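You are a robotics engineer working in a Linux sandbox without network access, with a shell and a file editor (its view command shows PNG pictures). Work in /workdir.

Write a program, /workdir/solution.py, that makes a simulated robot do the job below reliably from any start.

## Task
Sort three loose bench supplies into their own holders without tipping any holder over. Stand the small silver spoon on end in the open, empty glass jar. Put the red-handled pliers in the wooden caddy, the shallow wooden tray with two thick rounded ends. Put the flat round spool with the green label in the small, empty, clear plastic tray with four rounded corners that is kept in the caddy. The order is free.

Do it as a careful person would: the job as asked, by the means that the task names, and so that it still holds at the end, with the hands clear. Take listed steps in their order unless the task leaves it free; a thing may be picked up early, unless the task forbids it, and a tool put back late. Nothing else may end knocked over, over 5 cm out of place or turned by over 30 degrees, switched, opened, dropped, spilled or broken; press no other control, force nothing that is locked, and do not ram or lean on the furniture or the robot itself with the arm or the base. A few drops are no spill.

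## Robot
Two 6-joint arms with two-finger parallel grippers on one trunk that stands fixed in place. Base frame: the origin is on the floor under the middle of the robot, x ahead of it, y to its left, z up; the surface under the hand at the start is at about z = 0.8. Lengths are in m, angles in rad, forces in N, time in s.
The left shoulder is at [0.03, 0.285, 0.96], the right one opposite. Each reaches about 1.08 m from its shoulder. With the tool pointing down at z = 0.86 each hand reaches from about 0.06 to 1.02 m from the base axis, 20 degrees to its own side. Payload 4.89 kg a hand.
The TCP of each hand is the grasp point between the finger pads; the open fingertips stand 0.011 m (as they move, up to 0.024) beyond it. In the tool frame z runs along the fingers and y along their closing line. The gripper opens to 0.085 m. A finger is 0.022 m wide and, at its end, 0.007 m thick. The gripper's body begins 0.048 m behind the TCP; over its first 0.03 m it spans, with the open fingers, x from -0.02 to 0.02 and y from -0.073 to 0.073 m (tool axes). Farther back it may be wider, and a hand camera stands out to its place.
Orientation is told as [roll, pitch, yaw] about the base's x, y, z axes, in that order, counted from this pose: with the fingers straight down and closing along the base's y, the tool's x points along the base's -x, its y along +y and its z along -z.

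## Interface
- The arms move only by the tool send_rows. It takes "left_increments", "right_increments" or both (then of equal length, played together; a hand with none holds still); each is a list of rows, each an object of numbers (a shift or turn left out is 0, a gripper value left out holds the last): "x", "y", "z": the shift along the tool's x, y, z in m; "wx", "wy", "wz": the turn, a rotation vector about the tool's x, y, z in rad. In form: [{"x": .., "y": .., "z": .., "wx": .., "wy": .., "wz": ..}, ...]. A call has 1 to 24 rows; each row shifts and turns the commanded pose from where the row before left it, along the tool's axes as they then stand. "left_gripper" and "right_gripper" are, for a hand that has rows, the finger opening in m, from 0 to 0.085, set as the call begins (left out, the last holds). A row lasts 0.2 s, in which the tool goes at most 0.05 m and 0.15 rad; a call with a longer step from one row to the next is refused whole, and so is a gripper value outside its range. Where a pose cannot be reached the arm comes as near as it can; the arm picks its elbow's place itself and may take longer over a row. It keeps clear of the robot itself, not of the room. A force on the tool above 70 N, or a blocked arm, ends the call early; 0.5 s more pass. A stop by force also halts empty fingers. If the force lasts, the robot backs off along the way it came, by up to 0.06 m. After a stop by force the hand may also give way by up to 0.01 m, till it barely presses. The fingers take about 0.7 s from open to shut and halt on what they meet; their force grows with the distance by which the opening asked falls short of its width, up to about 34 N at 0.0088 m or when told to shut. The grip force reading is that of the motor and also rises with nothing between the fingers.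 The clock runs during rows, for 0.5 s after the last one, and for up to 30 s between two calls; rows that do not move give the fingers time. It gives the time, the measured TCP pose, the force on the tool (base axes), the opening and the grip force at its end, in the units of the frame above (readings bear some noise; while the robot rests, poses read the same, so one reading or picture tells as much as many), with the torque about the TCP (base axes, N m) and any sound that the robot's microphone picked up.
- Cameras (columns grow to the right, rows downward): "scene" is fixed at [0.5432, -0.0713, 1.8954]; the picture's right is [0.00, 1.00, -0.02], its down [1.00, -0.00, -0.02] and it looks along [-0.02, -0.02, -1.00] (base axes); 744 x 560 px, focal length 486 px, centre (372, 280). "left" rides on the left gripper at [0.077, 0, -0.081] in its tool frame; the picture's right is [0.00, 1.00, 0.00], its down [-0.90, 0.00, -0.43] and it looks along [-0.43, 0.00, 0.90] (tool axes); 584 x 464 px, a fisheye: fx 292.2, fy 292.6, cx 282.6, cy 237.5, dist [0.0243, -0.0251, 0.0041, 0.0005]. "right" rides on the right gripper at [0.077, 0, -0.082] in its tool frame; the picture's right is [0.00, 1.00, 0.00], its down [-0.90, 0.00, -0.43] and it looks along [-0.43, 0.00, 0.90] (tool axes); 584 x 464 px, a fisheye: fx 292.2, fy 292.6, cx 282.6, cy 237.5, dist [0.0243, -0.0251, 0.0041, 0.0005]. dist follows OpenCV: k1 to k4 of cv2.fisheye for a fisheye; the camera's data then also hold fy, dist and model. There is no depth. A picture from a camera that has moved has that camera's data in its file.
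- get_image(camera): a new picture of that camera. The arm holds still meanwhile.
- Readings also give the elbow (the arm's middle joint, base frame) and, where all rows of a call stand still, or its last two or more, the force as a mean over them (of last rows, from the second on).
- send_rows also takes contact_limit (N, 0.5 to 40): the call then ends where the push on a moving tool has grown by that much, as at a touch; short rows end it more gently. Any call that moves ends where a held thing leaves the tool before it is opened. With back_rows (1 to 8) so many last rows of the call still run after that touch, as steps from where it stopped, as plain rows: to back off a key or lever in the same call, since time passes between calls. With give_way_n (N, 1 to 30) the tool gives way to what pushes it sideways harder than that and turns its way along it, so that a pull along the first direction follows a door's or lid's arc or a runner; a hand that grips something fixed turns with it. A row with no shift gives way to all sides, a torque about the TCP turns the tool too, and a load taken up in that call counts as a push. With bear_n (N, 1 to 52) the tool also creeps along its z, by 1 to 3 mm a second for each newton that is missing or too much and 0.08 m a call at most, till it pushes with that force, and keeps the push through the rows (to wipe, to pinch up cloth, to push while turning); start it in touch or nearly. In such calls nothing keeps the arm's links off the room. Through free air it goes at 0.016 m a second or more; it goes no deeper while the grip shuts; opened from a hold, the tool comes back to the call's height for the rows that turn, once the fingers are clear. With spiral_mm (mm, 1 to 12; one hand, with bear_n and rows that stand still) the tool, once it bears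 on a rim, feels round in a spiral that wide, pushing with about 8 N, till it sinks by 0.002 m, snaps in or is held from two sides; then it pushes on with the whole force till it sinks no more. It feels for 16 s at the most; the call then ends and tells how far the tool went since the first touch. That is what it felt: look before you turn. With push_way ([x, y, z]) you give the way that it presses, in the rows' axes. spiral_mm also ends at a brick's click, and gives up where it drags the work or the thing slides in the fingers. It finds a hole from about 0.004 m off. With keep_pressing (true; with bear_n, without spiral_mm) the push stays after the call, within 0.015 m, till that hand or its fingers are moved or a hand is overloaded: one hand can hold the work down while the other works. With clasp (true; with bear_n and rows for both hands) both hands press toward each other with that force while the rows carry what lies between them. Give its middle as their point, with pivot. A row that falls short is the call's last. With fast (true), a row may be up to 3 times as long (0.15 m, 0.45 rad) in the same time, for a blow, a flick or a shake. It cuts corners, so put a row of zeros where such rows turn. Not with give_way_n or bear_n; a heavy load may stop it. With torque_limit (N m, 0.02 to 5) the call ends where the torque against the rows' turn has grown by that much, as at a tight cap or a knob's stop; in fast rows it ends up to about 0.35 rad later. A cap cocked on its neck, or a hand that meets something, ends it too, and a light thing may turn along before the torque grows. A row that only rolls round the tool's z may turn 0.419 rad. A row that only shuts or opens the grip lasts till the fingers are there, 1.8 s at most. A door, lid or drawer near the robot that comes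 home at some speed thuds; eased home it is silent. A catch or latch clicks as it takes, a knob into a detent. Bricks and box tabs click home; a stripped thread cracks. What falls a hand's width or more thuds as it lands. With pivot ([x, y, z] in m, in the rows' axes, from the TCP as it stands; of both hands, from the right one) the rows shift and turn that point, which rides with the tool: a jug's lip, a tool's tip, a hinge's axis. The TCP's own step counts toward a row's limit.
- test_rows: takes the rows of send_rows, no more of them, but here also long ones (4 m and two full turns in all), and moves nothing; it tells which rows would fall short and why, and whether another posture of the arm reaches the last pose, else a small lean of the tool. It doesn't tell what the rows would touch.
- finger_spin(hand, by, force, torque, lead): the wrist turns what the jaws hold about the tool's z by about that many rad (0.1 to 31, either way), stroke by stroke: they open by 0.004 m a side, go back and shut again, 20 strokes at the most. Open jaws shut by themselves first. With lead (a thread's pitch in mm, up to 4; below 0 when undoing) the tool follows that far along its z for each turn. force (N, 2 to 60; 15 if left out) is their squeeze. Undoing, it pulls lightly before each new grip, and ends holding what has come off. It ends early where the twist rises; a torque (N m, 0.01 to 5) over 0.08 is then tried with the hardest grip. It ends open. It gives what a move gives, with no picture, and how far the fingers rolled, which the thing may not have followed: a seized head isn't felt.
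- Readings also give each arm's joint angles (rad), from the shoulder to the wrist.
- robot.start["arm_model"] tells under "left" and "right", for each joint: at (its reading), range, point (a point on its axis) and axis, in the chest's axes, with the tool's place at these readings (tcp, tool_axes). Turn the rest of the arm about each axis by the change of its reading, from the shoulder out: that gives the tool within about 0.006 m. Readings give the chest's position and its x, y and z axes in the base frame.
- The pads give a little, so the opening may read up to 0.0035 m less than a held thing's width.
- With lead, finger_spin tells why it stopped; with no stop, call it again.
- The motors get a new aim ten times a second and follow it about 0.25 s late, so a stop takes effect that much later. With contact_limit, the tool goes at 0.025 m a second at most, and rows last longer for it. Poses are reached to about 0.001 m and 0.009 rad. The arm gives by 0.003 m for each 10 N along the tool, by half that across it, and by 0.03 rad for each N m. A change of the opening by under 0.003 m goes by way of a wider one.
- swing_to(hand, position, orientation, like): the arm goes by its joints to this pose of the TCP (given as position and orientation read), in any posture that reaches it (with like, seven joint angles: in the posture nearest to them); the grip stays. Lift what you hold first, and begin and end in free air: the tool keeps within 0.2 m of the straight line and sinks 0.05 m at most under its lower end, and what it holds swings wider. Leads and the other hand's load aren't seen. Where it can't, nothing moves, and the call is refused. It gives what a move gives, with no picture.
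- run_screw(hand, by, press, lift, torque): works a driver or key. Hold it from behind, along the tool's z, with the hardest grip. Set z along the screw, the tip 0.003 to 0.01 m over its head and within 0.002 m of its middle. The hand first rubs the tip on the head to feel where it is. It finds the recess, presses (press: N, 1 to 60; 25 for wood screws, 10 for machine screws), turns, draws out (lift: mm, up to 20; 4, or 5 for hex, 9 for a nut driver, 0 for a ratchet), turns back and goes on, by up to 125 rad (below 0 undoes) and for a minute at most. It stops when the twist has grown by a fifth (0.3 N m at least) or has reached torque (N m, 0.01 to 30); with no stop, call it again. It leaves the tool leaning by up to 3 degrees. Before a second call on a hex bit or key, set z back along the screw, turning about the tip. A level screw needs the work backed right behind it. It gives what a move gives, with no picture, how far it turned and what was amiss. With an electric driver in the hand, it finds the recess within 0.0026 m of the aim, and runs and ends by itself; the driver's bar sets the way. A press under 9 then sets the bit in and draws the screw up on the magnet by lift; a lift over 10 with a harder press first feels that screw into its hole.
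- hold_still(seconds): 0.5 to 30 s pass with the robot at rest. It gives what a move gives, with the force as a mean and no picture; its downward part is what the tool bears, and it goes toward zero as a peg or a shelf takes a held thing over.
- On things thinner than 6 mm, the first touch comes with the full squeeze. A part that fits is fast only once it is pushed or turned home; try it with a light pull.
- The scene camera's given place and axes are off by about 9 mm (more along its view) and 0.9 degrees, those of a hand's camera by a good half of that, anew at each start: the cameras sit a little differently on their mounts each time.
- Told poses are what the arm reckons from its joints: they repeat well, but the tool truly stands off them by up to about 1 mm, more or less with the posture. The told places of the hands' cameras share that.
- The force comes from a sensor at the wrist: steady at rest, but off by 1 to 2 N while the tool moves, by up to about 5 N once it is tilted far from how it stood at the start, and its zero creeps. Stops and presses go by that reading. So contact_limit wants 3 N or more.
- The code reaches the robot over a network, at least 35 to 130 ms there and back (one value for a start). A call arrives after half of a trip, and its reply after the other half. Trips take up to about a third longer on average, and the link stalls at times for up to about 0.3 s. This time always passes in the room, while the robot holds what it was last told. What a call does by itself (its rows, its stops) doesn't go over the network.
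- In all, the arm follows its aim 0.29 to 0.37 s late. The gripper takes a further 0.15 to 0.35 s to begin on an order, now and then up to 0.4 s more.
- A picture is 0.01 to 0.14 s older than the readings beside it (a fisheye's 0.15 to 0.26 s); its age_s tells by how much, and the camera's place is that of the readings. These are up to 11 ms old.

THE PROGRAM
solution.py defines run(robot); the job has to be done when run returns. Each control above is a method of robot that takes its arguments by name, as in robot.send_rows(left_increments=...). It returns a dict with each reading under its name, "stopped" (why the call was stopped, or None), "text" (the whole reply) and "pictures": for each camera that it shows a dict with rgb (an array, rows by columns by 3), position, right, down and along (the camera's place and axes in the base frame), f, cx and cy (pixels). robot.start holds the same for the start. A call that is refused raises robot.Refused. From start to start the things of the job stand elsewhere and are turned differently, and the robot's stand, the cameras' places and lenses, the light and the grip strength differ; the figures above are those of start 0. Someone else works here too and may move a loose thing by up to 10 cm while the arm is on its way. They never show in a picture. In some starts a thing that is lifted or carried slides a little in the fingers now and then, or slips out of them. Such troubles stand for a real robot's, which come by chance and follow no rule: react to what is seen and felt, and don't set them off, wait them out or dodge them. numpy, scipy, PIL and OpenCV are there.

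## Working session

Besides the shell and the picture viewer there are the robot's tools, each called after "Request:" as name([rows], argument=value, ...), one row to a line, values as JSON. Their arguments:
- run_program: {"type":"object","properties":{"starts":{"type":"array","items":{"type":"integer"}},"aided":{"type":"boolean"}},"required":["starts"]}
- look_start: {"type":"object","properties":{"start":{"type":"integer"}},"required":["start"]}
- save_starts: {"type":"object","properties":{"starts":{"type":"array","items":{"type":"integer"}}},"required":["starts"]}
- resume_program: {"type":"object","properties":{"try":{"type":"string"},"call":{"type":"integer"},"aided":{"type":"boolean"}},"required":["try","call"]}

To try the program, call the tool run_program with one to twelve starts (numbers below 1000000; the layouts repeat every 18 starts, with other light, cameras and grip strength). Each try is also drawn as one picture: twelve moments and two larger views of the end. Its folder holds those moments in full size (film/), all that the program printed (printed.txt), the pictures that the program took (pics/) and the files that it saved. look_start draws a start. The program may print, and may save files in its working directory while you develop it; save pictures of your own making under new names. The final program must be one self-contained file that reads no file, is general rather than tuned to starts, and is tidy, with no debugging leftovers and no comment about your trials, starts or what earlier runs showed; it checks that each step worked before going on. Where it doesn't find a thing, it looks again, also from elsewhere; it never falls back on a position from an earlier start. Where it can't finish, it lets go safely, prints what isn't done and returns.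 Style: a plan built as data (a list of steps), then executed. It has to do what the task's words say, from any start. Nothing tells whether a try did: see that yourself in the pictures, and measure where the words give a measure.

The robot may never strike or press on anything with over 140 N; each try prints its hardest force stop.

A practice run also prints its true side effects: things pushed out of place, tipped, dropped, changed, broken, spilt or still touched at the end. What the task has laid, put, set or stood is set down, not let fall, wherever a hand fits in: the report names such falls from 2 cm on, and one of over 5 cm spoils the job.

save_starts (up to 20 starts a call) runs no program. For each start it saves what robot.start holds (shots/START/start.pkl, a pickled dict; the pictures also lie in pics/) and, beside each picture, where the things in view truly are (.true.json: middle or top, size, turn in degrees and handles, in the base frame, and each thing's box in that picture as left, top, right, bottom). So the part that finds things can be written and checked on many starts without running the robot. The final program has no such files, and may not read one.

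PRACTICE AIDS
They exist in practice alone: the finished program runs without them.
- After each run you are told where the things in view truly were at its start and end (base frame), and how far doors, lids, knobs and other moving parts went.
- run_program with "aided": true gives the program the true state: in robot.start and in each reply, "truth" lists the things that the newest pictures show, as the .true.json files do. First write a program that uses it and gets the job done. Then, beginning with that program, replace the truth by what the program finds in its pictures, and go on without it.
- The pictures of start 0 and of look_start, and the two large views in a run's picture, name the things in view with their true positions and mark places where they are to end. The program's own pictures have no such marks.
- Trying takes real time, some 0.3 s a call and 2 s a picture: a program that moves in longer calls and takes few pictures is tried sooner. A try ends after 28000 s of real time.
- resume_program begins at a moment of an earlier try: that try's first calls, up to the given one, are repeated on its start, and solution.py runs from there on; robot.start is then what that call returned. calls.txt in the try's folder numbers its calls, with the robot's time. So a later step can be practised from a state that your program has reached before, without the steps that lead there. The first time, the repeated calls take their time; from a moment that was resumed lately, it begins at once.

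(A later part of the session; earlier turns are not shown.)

View /workdir/runs/006_start13/film.png

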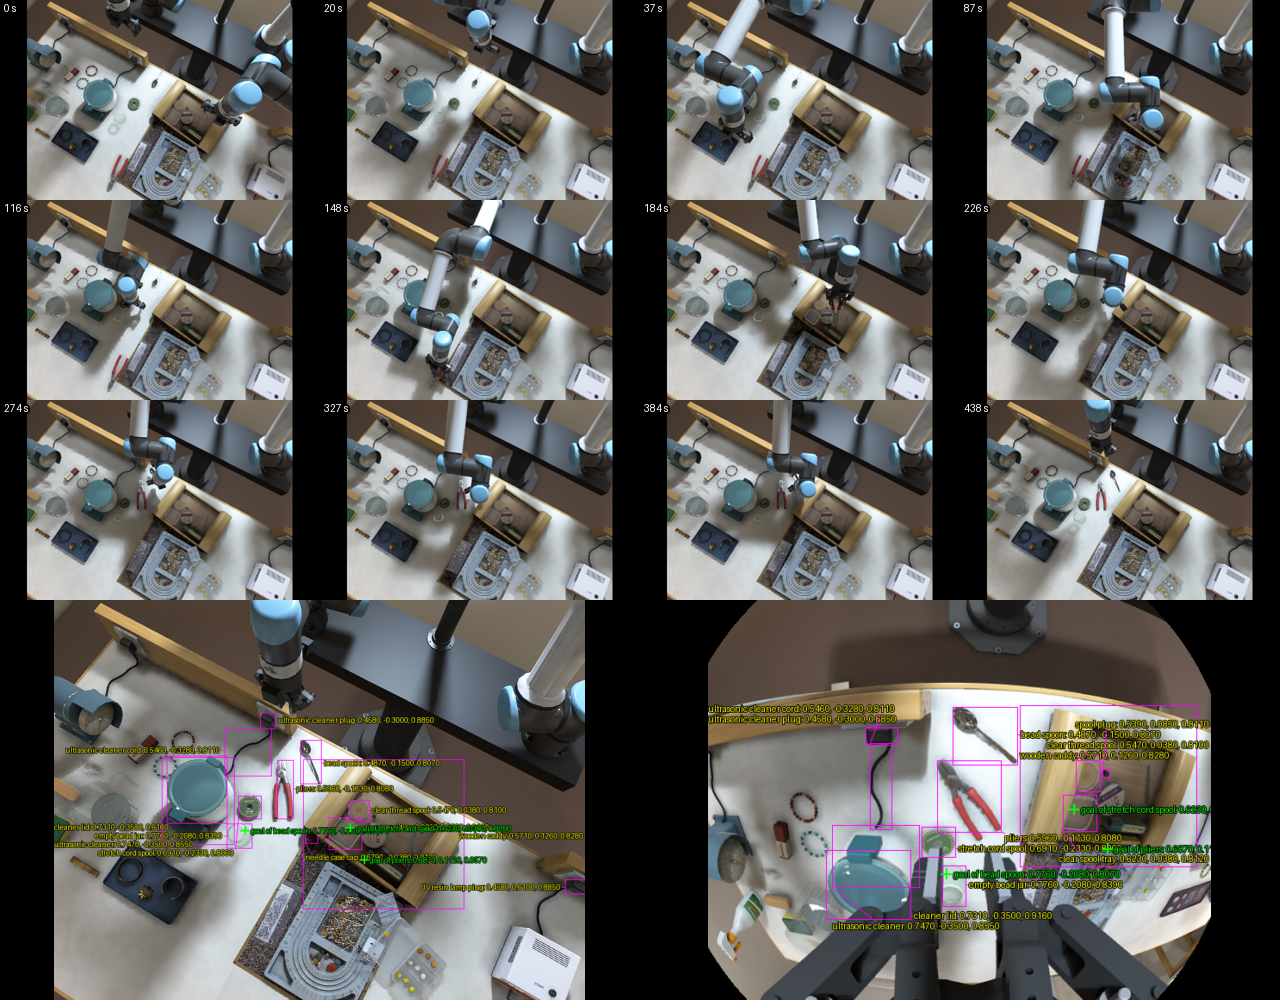

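```bash
cd /workdir; ls; wc -l src/*; cat src/10_head.py src/15_dev.py src/20_arm.py
```

```text
build.sh
caltest.py
core0.py
det.py
dev2.py
devlib.py
log.txt
mont.py
mos.py
pics
runs
shots
sol_dev.py
solution.py
src
st.py
st2.py
start0
tab.py
   63 src/10_head.py
   11 src/15_dev.py
  117 src/20_arm.py
  157 src/30_view.py
   80 src/40_map.py
  156 src/50_fit.py
  141 src/60_things.py
  167 src/70_plan.py
  411 src/80_work.py
 1303 total
import collections
import dataclasses
import functools
import itertools

import cv2
import numpy as np
from scipy import ndimage
from scipy.optimize import least_squares
from scipy.spatial import cKDTree
from scipy.spatial.transform import Rotation

UP = np.array([0.0, 0.0, 1.0])
DOWN = np.diag([-1.0, 1.0, -1.0])       # tool axes at orientation [0, 0, 0]
BENCH = 0.8
OPEN = 0.085
rad = np.radians
inv = np.linalg.inv


class Trouble(Exception):
    """A step did not have the effect that it should have."""


def unit(v):
    return v / np.linalg.norm(v, axis=-1, keepdims=True)


def turn(vector):
    return Rotation.from_rotvec(vector).as_matrix()


def heading(angle):
    return np.array([np.cos(angle), np.sin(angle), 0.0])


def frame(position, axes=np.eye(3)):
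    pose = np.eye(4)
    pose[:3, :3], pose[:3, 3] = axes, position
    return pose


def shifted(pose, offset):
    return frame(pose[:3, 3] + offset, pose[:3, :3])


def apply(pose, points):
    return points @ pose[:3, :3].T + pose[:3, 3]


def yaw(pose):
    return np.arctan2(pose[1, 0], pose[0, 0])


def tool_axes(camera_side, pitch=0.0, roll=0.0):
    """Fingers down with the camera toward a heading; a pitch above 0 points them to that side."""
    return turn(UP * (camera_side + np.pi)) @ turn([0, pitch, 0]) @ turn([roll, 0, 0]) @ DOWN


def fingertip(width):
    """How far the fingertips stand beyond the TCP at this opening."""
    return np.sqrt(0.05715 ** 2 - (width / 2 - 0.0049) ** 2) - 0.0322

def dbg(*a):  #DEV
    with open("log.txt", "a") as f:  #DEV
        print(*a, file=f)  #DEV
def heard(reply):  #DEV
    return [l[:150] for l in reply["text"].split("\n") if "sound" in l or "short" in l or "heard" in l] or ""  #DEV
def show(pose):  #DEV
    return "%s %s" % (np.round(pose[:3, 3] * 1e3, 1), np.round(Rotation.from_matrix(pose[:3, :3]).as_euler("xyz", degrees=True), 1))  #DEV
def dump(name, data):  #DEV
    import pickle  #DEV
    pickle.dump(data, open(name + ".pkl", "wb"))  #DEV
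np.set_printoptions(suppress=True, linewidth=200)  #DEV

# ---------------------------------------------------------------- the arm

class Linkage:
    """Closed-form kinematics of one arm, in its elbow-up posture."""

    RADIUS = 0.047
    OUTWARD = 0.25      # turned farther to the right, the shoulder's housing stands out over the bench

    def __init__(self, start, hand):
        model = start["arm_model"][hand]
        chest = np.array(start["chest position"])
        point, axis = np.array(model["point"]) + chest, np.array(model["axis"])
        side = axis[1]

        def planar(v):
            return np.linalg.norm(v - side * (v @ side))

        wrist = point[5] + axis[5] * ((point[6] - point[5]) @ axis[5])
        self.foot = point[0]
        self.offset = (wrist - self.foot) @ side
        self.upper, self.fore = planar(point[3] - point[1]), planar(point[4] - point[3])
        self.knuckle = planar(wrist - point[4])
        self.tool = np.linalg.norm(np.array(model["tcp"]) + chest - wrist)
        self.twist_limit = model["range"][6][1] - 0.11

    def wrist(self, position, along):
        """The wrist's centre, the normal of the arm's plane and the axis of the last joint but one."""
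        centre = position - self.tool * along
        x, y = (centre - self.foot)[:2]
        azimuth = np.arctan2(y, x) - np.arcsin(np.clip(self.offset / np.hypot(x, y), -1, 1))
        side = heading(azimuth + np.pi / 2)
        return centre, side, unit(np.cross(along, side))

    def twist(self, pose):
        out = self.wrist(pose[:3, 3], pose[:3, 2])[2]
        return np.arctan2(out @ pose[:3, 1], -out @ pose[:3, 0])

    def line(self, start, goal, step):
        """Poses along a straight line of the TCP, on which the last joint turns evenly."""
        first, last = self.twist(start), self.twist(goal)
        length = np.linalg.norm(goal[:3, 3] - start[:3, 3])
        swing = np.hypot(last - first, 2 * np.tan(np.arccos(np.clip(start[:3, 2] @ goal[:3, 2], -0.9, 1)) / 2))
        poses = []
        for u in np.linspace(0, 1, 2 + int(max(length / step, (swing + 2 * length) / min(0.13, 5 * step)))):
            between = start + u * (goal - start)
            along, twist = unit(between[:3, 2]), first + u * (last - first)
            out = self.wrist(between[:3, 3], along)[2]
            x = -out * np.cos(twist) - np.cross(along, out) * np.sin(twist)
            poses.append(frame(between[:3, 3], np.stack([x, np.cross(along, x), along], 1)))
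        return poses

    def spheres(self, pose):
        """Centres of spheres that cover forearm and wrist at this tool pose; None if it is out of reach."""
        along = pose[:3, 2]
        centre, side, out = self.wrist(pose[:3, 3], along)
        inner = centre - self.knuckle * out
        end = inner - self.offset * side
        span = np.linalg.norm(end - self.foot)
        if (not 0.2 < span < self.upper + self.fore - 0.008 or not -0.85 < along @ side < 0.95
                or abs(self.twist(pose)) > self.twist_limit or side[0] > self.OUTWARD
                or np.hypot(*(centre - self.foot)[:2]) < 0.27):
            return None
        line = (end - self.foot) / span
        near = (span ** 2 + self.upper ** 2 - self.fore ** 2) / (2 * span)
        elbow = self.foot + line * near + np.cross(line, side) * np.sqrt(self.upper ** 2 - near ** 2)
        links = [(elbow, end), (end - 0.03 * side, inner), (inner - 0.02 * out, centre),
                 (centre - 0.02 * along, centre + 0.1 * along)]
        return np.vstack([np.linspace(a, b, 7) for a, b in links])


class Arm:
    """Moves one hand and keeps its latest readings."""

    def __init__(self, robot, hand):
        self.robot, self.hand = robot, hand
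        self.linkage = Linkage(robot.start, hand)
        self.read(robot.start)

    def read(self, reply):
        self.pose = frame(reply[self.hand + "_position"],
                          Rotation.from_euler("xyz", reply[self.hand + "_orientation"]).as_matrix() @ DOWN)
        self.width = reply[self.hand + "_width"]
        self.stopped = reply["stopped"]
        self.reply = reply  #DEV

    def send(self, rows, width=None, **options):
        options[self.hand + "_increments"] = rows
        if width is not None:
            options[self.hand + "_gripper"] = float(np.clip(width, 0, OPEN))
        self.read(self.robot.send_rows(**options))

    def move(self, *goals, step=0.04, width=None, touch=None):
        """Go through the goals on straight lines; tells whether the move was stopped, as by a touch."""
        poses = [self.pose]
        for goal in goals:
            poses += self.linkage.line(poses[-1], goal, step)[1:]
        changes = [inv(a) @ b for a, b in zip(poses, poses[1:])]
        rows = [dict(zip(("x", "y", "z", "wx", "wy", "wz"),
                         map(float, [*change[:3, 3], *Rotation.from_matrix(change[:3, :3]).as_rotvec()])))
                for change in changes]
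        options = {"contact_limit": touch} if touch else {}
        for first in range(0, len(rows), 24):
            self.send(rows[first:first + 24], width, **options)
            if self.stopped:
                break
        dbg("  move", self.hand[0], len(rows), "touch" if touch else "", np.round(self.pose[:3, 3], 4), "err", np.round((self.pose - poses[-1])[:3, 3] * 1e3, 1), np.round(Rotation.from_matrix((self.pose @ inv(poses[-1]))[:3, :3]).as_rotvec(), 3), "w", self.width, "F", self.reply[self.hand + "_contact_force"], "t", self.reply["clock"], (self.stopped or "")[:110], heard(self.reply))  #DEV
        return bool(self.stopped)

    def grip(self, width):
        self.send([{}], width)
        dbg("  grip", round(width, 4), "->", self.width, self.reply[self.hand + "_grip_force"], "F", self.reply[self.hand + "_contact_force"], "t", self.reply["clock"], self.stopped or "", heard(self.reply))  #DEV

    def picture(self):
        """A picture from the hand's camera, once the arm has come to rest."""
        self.read(self.robot.hold_still(seconds=0.5))
        return self.robot.get_image(camera=self.hand)["pictures"][self.hand]
```

```bash
cd /workdir; cat src/30_view.py src/40_map.py src/50_fit.py
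```

```text
# ---------------------------------------------------------------- pictures

def hand_boxes(width):
    """The gripper as boxes (low corner, high corner) in the tool frame; the last two are its camera."""
    half, tip = width / 2, fingertip(width)
    boxes = []
    for inner, outer, deep, front, back in ((half, half + 0.011, 0.011, tip, tip - 0.012),
                                            (half, half + 0.015, 0.011, tip - 0.012, tip - 0.036),
                                            (half * 0.8, half + 0.034, 0.017, tip - 0.036, tip - 0.058),
                                            (half * 0.4, 0.05 + half * 0.6, 0.019, tip - 0.058, tip - 0.078),
                                            (0, 0.065 + half * 0.2, 0.02, tip - 0.078, -0.09)):
        boxes += [((-deep, inner, back), (deep, outer, front)), ((-deep, -outer, back), (deep, -inner, front))]
    return np.array(boxes + [((-0.02, -0.03, -0.1), (0.02, 0.03, -0.046)),
                             ((-0.034, -0.036, -0.15), (0.036, 0.036, -0.098)),
                             ((-0.056, -0.018, -0.12), (-0.03, 0.018, -0.08)),
                             ((0.03, -0.01, -0.125), (0.075, 0.01, -0.095)),
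                             ((0.06, -0.021, -0.115), (0.103, 0.021, -0.072))])


@functools.lru_cache(None)
def hand_points(width):
    """Points all over the gripper, in the tool frame."""
    clouds = []
    for low, high in hand_boxes(width):
        spacing = 0.007 if high[2] > -0.02 else 0.014
        ticks = [np.linspace(a, b, 2 + int((b - a) / spacing)) for a, b in zip(low, high)]
        grid = np.stack(np.meshgrid(*ticks, indexing="ij"), -1).reshape(-1, 3)
        clouds.append(grid[((grid == low) | (grid == high)).sum(1) >= 1])
    return np.vstack(clouds)


class View:
    """A picture of a hand camera with the poses of camera and tool."""

    def __init__(self, picture, tool, width, mount):
        self.rgb = np.ascontiguousarray(picture["rgb"])
        self.logs = cv2.GaussianBlur(np.log(self.rgb.astype(np.float32) + 20), (0, 0), 0.8)
        self.focal = np.float32([picture["f"], picture["fy"]])
        self.centre = np.float32([picture["cx"], picture["cy"]])
        self.dist = np.float32(picture["dist"])
        self.told = (np.array(picture["position"]),
                     np.stack([picture["right"], picture["down"], picture["along"]], 1))
        self.tool, self.width = tool, width
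        self.correct(mount)

    def correct(self, mount):
        """Apply the error of the camera's mount: a shift and a turn in the camera's own axes."""
        self.origin = self.told[0] + self.told[1] @ mount[:3]
        self.axes = self.told[1] @ turn(mount[3:])
        rows, columns = self.rgb.shape[:2]
        v, u = np.mgrid[:rows, :columns]
        clear = (np.hypot(u - self.centre[0], v - self.centre[1]) < 0.96 * self.focal[0]).astype(np.uint8)
        clear[[0, -1]], clear[:, [0, -1]] = 0, 0
        for low, high in hand_boxes(self.width)[:-2]:
            corners = np.array(list(itertools.product(*np.linspace(low - 0.001, high + 0.001, 3).T)))
            outline = self.project(apply(self.tool, corners))
            cv2.fillConvexPoly(clear, cv2.convexHull(outline.astype(np.int32)), 0)
        self.clear = clear

    def stretch(self, angle):
        s = angle * angle
        return 1 + s * (self.dist[0] + s * (self.dist[1] + s * (self.dist[2] + s * self.dist[3])))

    def project(self, points):
        local = (np.float32(points) - np.float32(self.origin)) @ np.float32(self.axes)
        across = np.hypot(local[..., 0], local[..., 1]) + 1e-9
        angle = np.arctan2(across, local[..., 2])
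        return local[..., :2] * (angle * self.stretch(angle) / across)[..., None] * self.focal + self.centre

    def rays(self, pixels):
        """Directions in the camera's own axes."""
        flat = (pixels - self.centre) / self.focal
        radius = np.linalg.norm(flat, axis=-1, keepdims=True) + 1e-12
        angle = radius
        for _ in range(6):
            angle = radius / self.stretch(angle)
        return np.concatenate([flat * np.sin(angle) / radius, np.cos(angle)], -1)

    def sample(self, points, image=None):
        """The picture at a 2D array of points, and where it shows the room, not the gripper."""
        pixels = self.project(points)
        return (cv2.remap(self.rgb if image is None else image, pixels, None, cv2.INTER_LINEAR),
                cv2.remap(self.clear, pixels, None, cv2.INTER_NEAREST) > 0)

    def worth(self, points):
        """How much this view counts for these points: the nearer, the more."""
        rays = points - np.float32(self.origin)
        return (0.1 / dot(rays, rays)) ** 3

    def gaze(self):
        """Where the middle of the picture lies on the bench."""
        return self.origin + self.axes[:, 2] * (BENCH - self.origin[2]) / min(self.axes[2, 2], -0.5)


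class Grid:
    """A level raster; rows run along x and columns along y."""

    def __init__(self, low, high, cell):
        self.low, self.cell = np.array(low[:2], float), cell
        self.shape = tuple(np.ceil((np.array(high[:2]) - self.low) / cell).astype(int) + 1)
        self.xy = self.low + cell * np.stack(np.mgrid[:self.shape[0], :self.shape[1]], -1)

    @classmethod
    def around(cls, centre, reach, cell):
        return cls(centre[:2] - reach, centre[:2] + reach, cell)

    def at(self, z):
        return np.dstack([self.xy, np.broadcast_to(z, self.shape)])

    def cells(self, points):
        index = np.clip(np.round((points[..., :2] - self.low) / self.cell).astype(int), 0, np.array(self.shape) - 1)
        return index[..., 0], index[..., 1]


def match_views(views):
    """Features seen in two views: the views' numbers and the rays in each camera's axes."""
    sift, found = cv2.SIFT_create(1500, contrastThreshold=0.015), []
    for view in views:
        grid = Grid.around(view.gaze(), 0.36, 0.0009)
        colour, clear = view.sample(grid.at(BENCH + 0.01))
        keys, codes = sift.detectAndCompute(cv2.cvtColor(colour, cv2.COLOR_RGB2GRAY),
                                            cv2.erode(clear.astype(np.uint8), np.ones((25, 25))))
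        spots = grid.low + grid.cell * (np.array([key.pt[::-1] for key in keys]).reshape(-1, 2) - 0.25)
        found.append((spots, view.rays(view.project(np.c_[spots, np.full(len(spots), BENCH + 0.01)])), codes))
    pairs = []
    for (i, a), (j, b) in itertools.combinations(enumerate(found), 2):
        if min(len(a[0]), len(b[0])) > 1:
            pairs += [(i, j, *a[1][m.queryIdx], *b[1][m.trainIdx])
                      for m, second in cv2.BFMatcher().knnMatch(a[2], b[2], k=2)
                      if m.distance < 0.72 * second.distance
                      and np.linalg.norm(a[0][m.queryIdx] - b[0][m.trainIdx]) < 0.04]
    return np.array(pairs).reshape(-1, 8)


def calibrate(views):
    """The error of the camera's mount that makes the rays to shared features meet."""
    pairs = match_views(views)
    if len(pairs) < 60:
        raise Trouble("the views share too few features to calibrate the camera")
    first, second = pairs[:, :2].astype(int).T
    origins, axes = (np.array([view.told[k] for view in views]) for k in (0, 1))

    def gaps(mount):
        turned, moved = axes @ turn(mount[3:]), origins + axes @ mount[:3]
        a = np.einsum("nij,nj->ni", turned[first], pairs[:, 2:5])
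        b = np.einsum("nij,nj->ni", turned[second], pairs[:, 5:8])
        base = moved[second] - moved[first]
        scale = np.hypot(np.linalg.norm(np.cross(base, a), axis=1), np.linalg.norm(np.cross(base, b), axis=1))
        return (base * np.cross(a, b)).sum(1) / scale

    mount = np.zeros(6)
    for tolerance in (0.02, 0.004, 0.0012):
        mount = least_squares(gaps, mount, loss="cauchy", f_scale=tolerance, x_scale=0.01).x
    dbg("mount", np.round(mount * 1e3, 1), len(pairs), "px", round(np.median(abs(gaps(mount))) * 292, 2))  #DEV
    return mount


# ---------------------------------------------------------------- what stands in the way

def edge_points(view, partners):
    """The places in the room of a view's edges, found by sweeping a level plane through them."""
    def logs(some):
        return cv2.GaussianBlur(np.log(some.rgb.astype(np.float32) + 20), (0, 0), 1.2)

    def window(a, b):
        return cv2.blur(cv2.transform(a * b, np.ones((1, 3))), (5, 5))

    def detail(image):
        fine = image - cv2.GaussianBlur(image, (0, 0), 1.5)
        return fine / np.sqrt(window(fine, fine) + 0.025 ** 2)[..., None]

    v, u = np.mgrid[:view.rgb.shape[0]:2, :view.rgb.shape[1]:2]
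    rays = (view.rays(np.dstack([u, v])) @ view.axes.T).astype(np.float32)
    usable = (cv2.erode(view.clear[::2, ::2], np.ones((5, 5))) > 0) & (rays[..., 2] < -0.5)
    rays /= np.minimum(rays[..., 2:], -0.1)
    own = logs(view)[::2, ::2]
    slope = np.sqrt(sum((cv2.Sobel(own, -1, dx, 1 - dx) ** 2).sum(2) for dx in (0, 1)))
    usable &= slope > 0.75 * cv2.dilate(slope, np.ones((5, 5)))
    own, images = detail(own), [logs(partner) for partner in partners]
    levels = BENCH + np.arange(-0.02, 0.2, 0.004)
    scores = []
    for z in levels:
        samples = [partner.sample(view.origin + rays * (z - view.origin[2]), image)
                   for partner, image in zip(partners, images)]
        scores.append(np.sort([(window(own, detail(seen)) * clear)[usable] for seen, clear in samples], 0)[-2])
    scores = np.array(scores)
    level, best = scores.argmax(0), scores.max(0)
    rival = np.where(abs(np.arange(len(levels))[:, None] - level) > 3, scores, -1).max(0)
    sure = (best > 0.5) & (best > rival + 0.15) & (level > 0) & (level < len(levels) - 1)
    return view.origin + rays[usable][sure] * (levels[level[sure], None] - view.origin[2])


def relief_points(row):
    """Points on what stands on the bench, each confirmed from another view of the row."""
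    clouds = [edge_points(view, [row[j] for j in sorted(range(len(row)), key=lambda j: abs(j - i))[1:4]])
              for i, view in enumerate(row)]
    kept = []
    for i, cloud in enumerate(clouds):
        others = cKDTree(np.vstack(clouds[:i] + clouds[i + 1:]))
        kept.append(cloud[others.query(cloud, k=3)[0][:, -1] < 0.008])
    return np.vstack(kept)



ROOM = Grid((0.0, -0.7), (1.3, 0.6), 0.002)


def height_map(points):
    heights = np.zeros(ROOM.shape, np.float32)
    np.maximum.at(heights, ROOM.cells(points), points[:, 2])
    return heights


def solid_relief(points):
    """Heights over the bench, with the gaps between the edges of tall things filled."""
    heights = height_map(points[points[:, 2] > BENCH + 0.006])
    closed = cv2.morphologyEx(heights, cv2.MORPH_CLOSE, cv2.getStructuringElement(cv2.MORPH_ELLIPSE, (21, 21)))
    return np.where(closed > BENCH + 0.03, closed, heights)


class Space:
    """Distances to the columns of a height map."""

    TOPS = np.float32(BENCH + np.r_[0.01:0.0599:0.005, 0.06:0.21:0.01])

    def __init__(self, heights):
        self.gaps = ROOM.cell * np.dstack([
            np.minimum(cv2.distanceTransform(np.uint8(heights <= below + 1e-4), cv2.DIST_L2, 5), 500)
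            for below in (BENCH, *self.TOPS[:-1])])

    def clearance(self, points):
        above = np.maximum(np.float32(points[..., 2:]) - self.TOPS, 0)
        return np.sqrt((self.gaps[ROOM.cells(points)] ** 2 + above ** 2).min(-1))

    def floor_clearance(self, points):
        return self.gaps[..., 0][ROOM.cells(points)]

# ---------------------------------------------------------------- finding a shape in pictures
# A cue tests three colours in a row (a, b, c; logarithms) at many places of a thing.

def soft(value, scale):
    return value / (abs(value) + scale)


def dot(a, b):
    return np.einsum("...i,...i->...", a, b)


def blend(colours, *weights):
    return colours @ np.float32(weights)


def edge(a, b, c):
    return soft(np.sqrt(dot(a - c, a - c)), 0.3)


def stripe(a, b, c):
    return soft(np.sqrt(np.maximum(dot(b - a, b - c), 0)), 0.2)


def faint_stripe(a, b, c):
    return soft(np.sqrt(np.maximum(dot(b - a, b - c), 0)), 0.06)


def busy(a, b, c):
    return soft(dot(a + c - 2 * b, a + c - 2 * b), 0.022)


def other_hue(a, b, c):
    return soft(dot(a - c, a - c) - blend(a - c, 1, 1, 1) ** 2 / 3, 0.04)


def light(a, b, c):
    return soft(np.maximum(np.minimum(blend(b - a, 1, 1, 1), blend(b - c, 1, 1, 1)), 0), 0.4)


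def redder(a, b, c):
    return soft(blend(a - c, 1, -1, 0), 0.4)


def greener(a, b, c):
    return soft(blend(a - c, -0.7, 1, -0.3), 0.1)


def tinted(a, b, c):
    tint = blend(a - c, -0.5, 1, -0.5) / 0.03
    return 1.4 * tint / (1 + tint * tint)


def yellower(a, b, c):
    return soft(blend(a - c, 0.5, 0.5, -1), 0.3)


Cue = collections.namedtuple("Cue", "test reach points normals weight")


def trace(path, count):
    """Evenly spread points on a path, and the normals to its right."""
    path = np.array(path, float)
    run = np.r_[0, np.cumsum(np.linalg.norm(np.diff(path, axis=0), axis=1))]
    ahead, behind = (np.stack([np.interp((np.arange(count) + 0.5 + side) / count * run[-1], run, column)
                               for column in path.T], 1) for side in (0.02, -0.02))
    return (ahead + behind) / 2, unit(np.cross(ahead - behind, UP))


def cue(test, reach, path, count, weight=1.0):
    """A test across a path (in mm) that has the inside to its left."""
    points, normals = trace(path, count)
    return [Cue(test, reach / 1000, points / 1000, normals, weight)]


def crossed(test, reach, path, count, weight=1.0, along=-1.0):
    """A test across a path and along it; a line answers only across, clutter both ways."""
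    across, = cue(test, reach, path, count, weight)
    return [across, across._replace(normals=np.cross(UP, across.normals), weight=along * weight)]


def circle(radius, z):
    return [radius * heading(angle) + z * UP for angle in np.linspace(0, 2 * np.pi, 113)]


def mirrored(path):
    return [(x, -y, z) for x, y, z in reversed(path)]


def rate(cues, views, poses):
    """How well the views bear out each of the poses, from 0 to about 1."""
    probes = np.vstack([c.points + side * c.reach * c.normals for c in cues for side in (-1, 0, 1)])
    points = (probes @ poses[:, :3, :3].transpose(0, 2, 1) + poses[:, None, :3, 3]).astype(np.float32)
    ends = np.cumsum([len(c.points) for c in cues for _ in range(3)])[:-1]
    total, seen = np.zeros((2, len(cues), len(poses)))
    for view in views:
        colours, clear = (np.split(part, ends, 1) for part in view.sample(points, view.logs))
        for k, c in enumerate(cues):
            visible = clear[3 * k] & clear[3 * k + 2]
            total[k] += (c.test(*colours[3 * k:3 * k + 3]) * visible).mean(1)
            seen[k] += visible.mean(1)
    weights = np.array([c.weight for c in cues])
    return weights @ (total / np.maximum(seen, 0.6)) / weights[weights > 0].sum()


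def fit(cues, views, pose, spread, rounds=12):
    """The best pose near a given one, and its rating; spread is in its own axes, as shifts and turns."""
    def varied(steps):
        changes = np.tile(np.eye(4), (len(steps), 1, 1))
        changes[:, :3, :3], changes[:, :3, 3] = turn(steps[:, 3:] * spread[3:]), steps[:, :3] * spread[:3]
        return pose @ changes

    spread, random = np.array(spread), np.random.default_rng(0)
    middle, scatter = np.zeros(6), np.eye(6)
    for _ in range(rounds):
        steps = np.vstack([middle, random.multivariate_normal(middle, scatter, 40 * np.count_nonzero(spread))])
        merit = rate(cues, views, varied(steps)) - 0.002 * dot(steps, steps)
        best = steps[np.argsort(-merit)[:len(steps) // 10]]
        scatter = 0.75 * np.cov(best.T) + 0.2 * scatter
        middle = best.mean(0)
    found = varied(middle[None])
    return found[0], rate(cues, views, found)[0]


def scan(cues, views, grid, z, angles, count):
    """The most promising level poses all over a grid."""
    def moved(image, offset):
        return np.roll(image, -np.round(offset[:2] / grid.cell).astype(int), (0, 1))

    directions = [heading(angle) for angle in np.arange(16) * np.pi / 8]
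    answers = {}
    for test, reach, level in {(c.test, c.reach, round(c.points[:, 2].mean(), 3)) for c in cues}:
        total, seen = np.zeros((16, *grid.shape), np.float32), np.full(grid.shape, 1e-3, np.float32)
        for view in views:
            points = grid.at(z + level).astype(np.float32)
            colours, clear = view.sample(points, view.logs)
            weight = ndimage.minimum_filter(clear, 2 * int(reach / grid.cell) + 3) * view.worth(points)
            for k, direction in enumerate(directions[:8]):
                a, c = moved(colours, -reach * direction), moved(colours, reach * direction)
                total[k] += weight * test(a, colours, c)
                total[k + 8] += weight * test(c, colours, a)
            seen += weight
        answers[test, reach, level] = total / seen
    best, best_angle = np.full(grid.shape, -1.0, np.float32), np.zeros(grid.shape)
    for angle in angles:
        score, turned = np.zeros(grid.shape, np.float32), turn(UP * angle)
        for c in cues:
            maps = answers[c.test, c.reach, round(c.points[:, 2].mean(), 3)]
            ways = np.argmax(c.normals @ turned.T @ np.transpose(directions), 1)
            score += c.weight / len(ways) * sum(moved(maps[k], turned @ p) for k, p in zip(ways, c.points))
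        best_angle[score > best] = angle
        best = np.maximum(best, score)
    peaks = np.argwhere(best == ndimage.maximum_filter(best, int(0.03 / grid.cell)))
    peaks = sorted(map(tuple, peaks), key=lambda peak: -best[peak])[:count]
    scan.last = best, [round(float(best[p]), 2) for p in peaks]  #DEV
    return [frame([*grid.xy[peak], z], turn(UP * best_angle[peak])) for peak in peaks]
```

```bash
cd /workdir; cat src/60_things.py src/70_plan.py
```

```text
# ---------------------------------------------------------------- the things (lengths in mm)
# A thing's frame lies in the surface that it rests on; x runs toward the bowl or the jaws.

@dataclasses.dataclass(eq=False)
class Thing:
    name: str
    rough: list         # cues that answer from some way off
    fine: list
    least: float        # the rating from which it counts as found
    body: np.ndarray    # points that fill it
    turns: np.ndarray   # the headings to try
    cell: float = 0.002
    rest: float = BENCH


def rounded_box(x, y, radius, z):
    corners = [np.array([sx * (x - radius), sy * (y - radius), 0]) for sx, sy in ((1, 1), (-1, 1), (-1, -1), (1, -1))]
    path = [corner + p for k, corner in enumerate(corners) for p in circle(radius, z)[28 * k:28 * k + 29]]
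    return path + path[:1]


def filled(*prisms):
    """Points on the top and the bottom of prisms, each given as an outline and a height."""
    clouds = []
    for outline, height in prisms:
        corners = np.int32(np.round(outline))[:, :2]
        low = corners.min(0)
        spots = low + np.argwhere(cv2.fillPoly(np.zeros(corners.max(0) - low + 1, np.uint8),
                                               [(corners - low)[:, ::-1]], 1))
        clouds += [np.c_[spots, np.full(len(spots), z)] for z in (0, height)]
    return np.vstack(clouds) / 1000


def box(x0, x1, y0, y1, z=0):
    return [(x0, y0, z), (x1, y0, z), (x1, y1, z), (x0, y1, z)]


def both(path):
    return path, mirrored(path)


BOWL = [(47.5 + 23.5 * np.cos(a), 14.2 * np.sin(a) * (1 - 0.08 * np.cos(a)), 10.5) for a in np.linspace(-2.8, 2.8, 40)]
STEM = [(-67, 0, 2), (-45, 0, 3), (0, 0, 11), (19, 0, 13)]
GRIP = [(-82, 14.5, 9), (-45, 14.5, 9), (-20, 12.5, 9), (0, 9.5, 9), (10, 7, 9), (17, 7.5, 9), (18, 19, 9),
        (10, 22.5, 9), (-15, 24.7, 9), (-45, 26.5, 9), (-82, 25.5, 9), (-82, 14.5, 9)]
JAWS = [(30, -13, 8), (35, -12, 8), (70, -12, 8), (87, -6, 8), (87, 6, 8), (70, 12, 8), (35, 12, 8), (30, 13, 8)]
HOLLOW = [(47.5 + 14 * np.cos(a), 7 * np.sin(a), 8) for a in np.linspace(0, 2 * np.pi, 20)]
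HALO = [(-80, 0, 0), (-76, -14, 0), (10, -14, 0), (28, -24, 0), (60, -25, 0), (82, -10, 0), (82, 0, 0)]
NECK = [(-68, -4.2, 2), (-45, -4, 3), (0, -2.4, 11), (19, -2, 13)]

CADDY_CUES = [c for s in (1, -1) for c in
              cue(yellower, 5, [(185 * s, -110 * s, 30), (185 * s, 110 * s, 30)], 14)
              + cue(yellower, 4, [(115 * s, 115 * s, 35), (-115 * s, 115 * s, 35)], 14)
              + crossed(edge, 3, [(121 * s, -95 * s, 30), (121 * s, 95 * s, 30)], 14, 0.6)
              + crossed(edge, 2.5, [(115 * s, 105 * s, 35), (-115 * s, 105 * s, 35)], 14)]
CADDY_FLOOR, CADDY_INSIDE = BENCH + 0.005, np.array([0.121, 0.105])
JAR_FLOOR, JAR_HEIGHT = 0.004, 0.078
TRAY_HEIGHT = 0.013

SPOOL = Thing(
    "spool",
    rough=cue(greener, 6, circle(31, 12), 24) + cue(greener, 5, circle(9, 12)[::-1], 8, 0.4),
    fine=crossed(light, 3, circle(28.3, 12), 28, along=1) + cue(greener, 2, circle(32, 12), 28, 0.7),
    least=0.2, body=filled((circle(32.5, 0), 12)), turns=np.zeros(1))
PLIERS = Thing(
    "pliers",
    rough=[c for side in both(GRIP) for c in cue(redder, 4, side, 24)] + crossed(edge, 3, JAWS, 14),
    fine=[c for side in both(GRIP) for c in cue(redder, 2, side, 40)] + crossed(edge, 2, JAWS, 30),
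    least=0.33, body=filled((GRIP[6:11] + mirrored(GRIP[6:11]) + JAWS, 17)), turns=rad(np.arange(0, 360, 5)))
SPOON = Thing(
    "spoon",
    rough=crossed(edge, 2, BOWL, 24, 2) + crossed(stripe, 6, STEM, 16, 0.7)
    + crossed(busy, 3, HOLLOW, 8, 0.5, 1) + crossed(busy, 3, HALO + mirrored(HALO), 24, -0.6, 1),
    fine=crossed(edge, 1.3, BOWL, 40, 2) + crossed(stripe, 5.5, STEM, 24, 0.4) + cue(other_hue, 8, BOWL, 16, -0.4)
    + [c for side in both(NECK) for c in crossed(edge, 1.2, side, 16, 0.3)]
    + crossed(busy, 3, HOLLOW, 16, 0.5, 1) + crossed(busy, 2.5, HALO + mirrored(HALO), 40, -0.6, 1),
    least=0.26, body=filled((NECK + BOWL + mirrored(NECK), 13)), turns=rad(np.arange(0, 360, 5)), cell=0.0018)
JAR = Thing(
    "jar",
    rough=crossed(faint_stripe, 3, circle(23.7, 62), 24)
    + cue(tinted, 3, circle(29.5, 6), 24, 0.5) + cue(tinted, 3, circle(29.5, 48), 24, 0.5),
    fine=crossed(faint_stripe, 2.5, circle(23.7, 62), 48)
    + cue(tinted, 2, circle(29.5, 6), 36, 0.5) + cue(tinted, 2, circle(29.5, 48), 36, 0.5),
    least=0.19, body=filled((circle(31, 0), 60), (circle(25, 0) + circle(19, 0), 78)), turns=np.zeros(1), cell=0.0015)
TRAY = Thing(
    "tray",
    rough=crossed(light, 3, rounded_box(35.3, 34.3, 11, 13), 48),
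    fine=crossed(light, 2, rounded_box(35.3, 34.3, 11, 13), 80),
    least=0.09, body=filled((rounded_box(36.5, 35.5, 12, 0), 13)), turns=rad(np.arange(0, 180, 4)),
    cell=0.001, rest=CADDY_FLOOR)
CADDY = Thing(
    "caddy", rough=CADDY_CUES, fine=CADDY_CUES, least=0.3, turns=rad(np.arange(0, 180, 2)), cell=0.003,
    body=filled(*[(box(*side * np.array(extent)), top) for side in (1, -1) for *extent, top in
                  ((-121, 121, 105, 115, 35), (121, 185, -120, 120, 45), (128, 178, -120, 120, 56))]))
BOARD_CUES = (cue(yellower, 4, box(-130, 0, -15.5, 15.5, 140), 40) + cue(yellower, 6, [(0, -12, 140), (0, 12, 140)], 6, 0.5)
              + crossed(edge, 3, box(-130, 0, -15.5, 15.5, 140), 40) + crossed(edge, 3, [(0, -12, 140), (0, 12, 140)], 6, 0.5))
BOARD = Thing("backboard", rough=BOARD_CUES, fine=BOARD_CUES, least=0.25, turns=rad(np.arange(70, 111, 2)), cell=0.003,
              body=filled((box(-600, 2, -18, 18), 140)))
CLEANER_CUES = cue(redder, 5, circle(74, 118)[::-1], 48)
CLEANER = Thing("cleaner", rough=CLEANER_CUES, fine=CLEANER_CUES, least=0.14, turns=np.zeros(1), cell=0.003,
                body=filled((circle(80, 0), 120)))


def nearest(views, position, count):
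    """The views that show a place best."""
    around = position + np.array([circle(0.035, 0.01)[::14]])
    shares = [(view.sample(around)[1] * view.worth(around)).mean() for view in views]
    return [views[k] for k in np.argsort(shares)[::-1][:count] if shares[k] > 0]


def refine(thing, views, pose, spread):
    """The pose near a given one that fits best, and its rating; a round thing keeps its heading."""
    spread, start = np.array(spread), pose
    if len(thing.turns) == 1:
        spread[5] = 0
    if spread[:3].max() > 0.0025:
        pose = fit(thing.rough, views, pose, spread, 5)[0]
        spread = np.minimum(spread, [0.002, 0.002, 0.003, 0.05, 0.05, 0.04])
    if thing is not SPOOL:
        return fit(thing.fine, views, pose, spread)
    pose = fit(thing.fine[-1:], views, pose, spread, 5)[0]
    spins = np.array([pose @ frame(0, turn(UP * angle)) for angle in np.arange(12) * np.pi / 168])
    pose, rating = fit(thing.fine, views, spins[rate(thing.fine, views, spins).argmax()], spread / 2 + [0, 0, 0, 0, 0, 0.02])
    return pose @ frame(0, turn(-UP * yaw(inv(start) @ pose))), rating


def settle(thing, views, pose, shift=0.002):
    """The same for a thing that lies level."""
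    return refine(thing, nearest(views, pose[:3, 3], 4), pose, [shift, shift, 0, 0, 0, 0.04])


def candidates(thing, views, low, high):
    """Poses in a region that a thing may have, with their ratings."""
    poses = scan(thing.rough, views, Grid(low, high, thing.cell), thing.rest, thing.turns, 7 if thing is SPOON else 4)
    return [settle(thing, views, pose) for pose in poses]


def apart(thing, first, second):
    """How far any part of a thing lies from itself in two poses."""
    return np.linalg.norm(apply(first - second, thing.body[::50]), axis=1).max()

# ---------------------------------------------------------------- ways to take and to put

Grasp = collections.namedtuple("Grasp", "cost pose opening width direct")
HOVER = 0.07
BLOCKED = np.inf


def grasp_at(x, side, pitch, width, height):
    """The tool's pose in a thing's frame that pinches it at x, with the shut fingertips at this height."""
    axes, tip = tool_axes(side, pitch), fingertip(width)
    position = [x, 0, 0] - axes @ [-0.006 * np.clip(pitch / rad(25), -1, 1), 0, tip - 0.003]
    position[2] = height + tip * np.cos(pitch) + 0.011 * abs(np.sin(pitch))
    return frame(position, axes)


def spool_grasps():
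    for side, (opening, cost) in itertools.product(rad(np.arange(0, 360, 15)), ((0.083, 0), (0.073, 2))):
        yield Grasp(cost, grasp_at(0, side, 0, 0.064, 0.006), opening, 0.064, True)


def pliers_grasps():
    sites = ((0.002, 0.045, 0), (-0.02, 0.049, 1.5), (-0.042, 0.052, 4))
    for (x, width, cost), side, pitch, skew, slack in itertools.product(
            sites, (0, 180), range(-40, 51, 10), (0, -6, 6, -12, 12), (0.022, 0.012)):
        cost += (pitch / 20) ** 2 + (skew / 7) ** 2 + side / 360 + (slack < 0.02)
        yield Grasp(cost, grasp_at(x, rad(side + skew), rad(pitch), width, 0.003), width + slack, width, True)


def spoon_grasps():
    """The spoon can go into the jar if it is held by the stem, with the hand leaning away from the bowl."""
    for x, side, pitch, skew in itertools.product((-0.024, -0.031, -0.008, 0.008), (0, 180), range(-30, 41, 7),
                                                  (0, -6, 6, -12, 12)):
        direct = x < -0.02 and side == 0 and pitch > 10
        cost = (skew / 7) ** 2 + (((pitch - 26) / 12) ** 2 + (x < -0.025) if direct else (pitch / 20) ** 2 + 8)
        yield Grasp(cost, grasp_at(x, rad(side + skew), rad(pitch), 0.006, 0.0), 0.024, 0.006, direct)


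GRASPS = {thing: sorted(ways(), key=lambda grasp: grasp.cost)
          for thing, ways in ((SPOOL, spool_grasps), (PLIERS, pliers_grasps), (SPOON, spoon_grasps))}


def crowding(gap, ample=0.015):
    return BLOCKED if gap < 0.002 else (max(0.0, ample - gap) / 0.005) ** 2


def backed(tool, distance):
    return shifted(tool, -distance * tool[:3, 2])


def cheapest(options):
    return min(options, key=lambda option: option[0], default=(BLOCKED, None))


class Planner:
    """Chooses poses and ways of the hand that keep clear of everything but the thing that it handles."""

    def __init__(self, linkage, relief, poses, thing=None):
        self.linkage, self.poses, self.thing = linkage, poses, thing
        bodies = [apply(pose, other.body) for other, pose in poses.items() if other is not thing]
        self.space = Space(np.maximum(relief, height_map(np.vstack(bodies))))
        self.outline = None if thing is None else thing.body[::max(1, len(thing.body) // 250) | 1]

    def gap(self, tool, width, grasp=None):
        """The least distance from the arm, the hand and what it holds to anything else."""
        spheres = self.linkage.spheres(tool)
        if spheres is None:
            return -1.0
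        local = hand_points(round(width, 3))
        points = apply(tool, local)
        gaps = [self.space.clearance(points).min(), points[local[:, 2] < -0.02, 2].min() - BENCH,
                np.minimum(self.space.clearance(spheres), spheres[:, 2] - BENCH - 0.08).min() - self.linkage.RADIUS - 0.01]
        if grasp is not None:
            points = apply(tool @ inv(grasp), self.outline)
            gaps += [self.space.clearance(points).min(), points[:, 2].min() - BENCH]
        return min(gaps)

    def approach_cost(self, tool, width, way=None):
        """How awkward it is to bring the hand to a pose, along the fingers or along another way."""
        gap = self.gap(tool, width)
        for offset in [] if gap < 0 else [-HOVER * tool[:3, 2]] + ([] if way is None else [way]):
            gap = min(gap, *(self.gap(shifted(tool, share * offset), width) for share in (0.35, 1)))
        return crowding(gap) + 0.03 * self.linkage.twist(tool) ** 2

    def route(self, start, goal, width, grasp=None):
        """The lowest clear way to a goal: up, across and down."""
        def raised(pose, z):
            pose = shifted(pose, UP * (z - pose[2, 3]))
            inward = unit((self.linkage.foot - pose[:3, 3]) * [1, 1, 0])
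            tries = (shifted(pose, inward * pull) for pull in np.arange(0, 0.1, 0.01))
            return next((each for each in tries if self.linkage.spheres(each) is not None), pose)

        for z in max(start[2, 3], goal[2, 3]) + np.arange(0, 0.3, 0.015):
            corners = [raised(start, z), raised(goal, z)]
            if all(self.gap(pose, width, grasp) > 0.017 for pose in self.linkage.line(*corners, 0.02)):
                return [*corners, goal]
        raise Trouble("there is no clear way for the hand")

    def spool_places(self, grasp):
        """Over the tray, with the fingers well off the caddy's walls and the camera toward its middle."""
        caddy, places = inv(self.poses[CADDY]), []
        for angle in rad(np.arange(0, 360, 3)):
            pose = frame(self.poses[TRAY][:3, 3] + 0.055 * UP, turn(UP * (angle - yaw(grasp))))
            fingers = apply(caddy @ pose @ grasp, np.array(box(-0.011, 0.011, -0.044, 0.044)))
            room = (CADDY_INSIDE - abs(fingers[:, :2])).min()
            camera = apply(caddy @ pose @ grasp, np.array([0.077, 0, 0]))
            places.append((500 * max(0, 0.008 - room) + 10 * np.hypot(*camera[:2]), pose, 0.01 * UP))
        return sorted(places, key=lambda place: place[0])

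    def pliers_places(self, grasp):
        """On the caddy's floor, where there is most room."""
        caddy, spots = self.poses[CADDY], []
        shifts = np.mgrid[-0.06:0.061:0.004, -0.08:0.081:0.004, CADDY_FLOOR - BENCH:1].reshape(3, -1).T
        for angle in rad(np.arange(0, 360, 5)):
            points = self.outline @ turn(UP * angle).T + shifts[:, None]
            inside = (abs(points[..., :2]) < CADDY_INSIDE).all((1, 2))
            gaps = self.space.floor_clearance(apply(caddy, points[inside]))
            costs = 1.5 * (np.maximum(0.012 - gaps.min(1), 0) / 0.005) ** 2 + 60 * (gaps < 0.002).mean(1)
            spots += [(cost, caddy @ frame(shift, turn(UP * angle)), HOVER * UP)
                      for cost, shift in zip(costs, shifts[inside]) if cost < 12]
        return sorted(spots, key=lambda spot: spot[0])[:300]

    def spoon_places(self, grasp):
        """Bowl down on the jar's floor, leaning a little, with the stem through the middle of the neck."""
        jar = self.poses[JAR][:3, 3]
        for bearing, (lean, cost) in itertools.product(rad(np.arange(0, 360, 10)), ((rad(13), 0), (rad(18), 2))):
            axes = turn(UP * bearing) @ turn([0, np.pi / 2 - lean, 0])
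            tip = jar + UP * JAR_FLOOR + axes[:, 0] * [1, 1, 0] * 0.056
            yield cost, frame(tip - axes @ [0.071, 0, 0.008], axes), -0.095 * axes[:, 0]

    def place(self, grasp, width):
        """The cost of the best pose in the thing's holder, that pose, and the way back out."""
        places = {SPOOL: self.spool_places, PLIERS: self.pliers_places, SPOON: self.spoon_places}[self.thing]
        best = (BLOCKED, None, None)
        for cost, pose, way in places(grasp):
            if cost < best[0]:
                best = cheapest([best, (cost + self.approach_cost(pose @ grasp, width + 0.006, way), pose, way)])
        return best

    def spare_place(self, grasp, width, spots, marks):
        """A bare spot of the bench, between the given ones, from which the thing is easy to take."""
        random, ideal, options = np.random.default_rng(0), GRASPS[self.thing][0], []
        for shares in random.dirichlet(np.full(len(spots), 0.5), 2500):
            pose = frame(shares @ spots, turn(UP * random.uniform(0, 2 * np.pi)))
            points = apply(pose, self.outline)
            room = min(self.space.floor_clearance(points).min(), marks.query(points[::3, :2])[0].min() + 0.005)
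            if room > 0.01 and len(options) < 250:
                distance = np.linalg.norm(pose[:3, 3] - self.poses[self.thing][:3, 3])
                options.append((crowding(room, 0.025) + 5 * distance + self.approach_cost(pose @ grasp, width + 0.015)
                                + 2 * self.approach_cost(pose @ ideal.pose, ideal.opening), pose))
        return cheapest(options)

    def grasp(self):
        """The best grasp; it is not direct if the thing has to be set aside and taken anew."""
        best = (BLOCKED, None)
        options = ((grasp.cost + self.approach_cost(self.poses[self.thing] @ grasp.pose, grasp.opening), grasp)
                   for grasp in GRASPS[self.thing])
        options = sorted((option for option in options if option[0] < BLOCKED), key=lambda option: option[0])
        for cost, grasp in [option for option in options if option[1].direct][:5]:
            if cost < best[0] - 4:
                best = cheapest([best, (cost + self.place(grasp.pose, grasp.width)[0], grasp)])
        dbg("  grasp options", len(options), "direct", round(best[0], 1), "any", options and round(options[0][0], 1))  #DEV
        if options and best[0] > options[0][0] + 14:
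            best = (options[0][0], options[0][1]._replace(direct=False))
        if best[1] is None:
            raise Trouble(f"the hand cannot get at the {self.thing.name}")
        return best[1]
```

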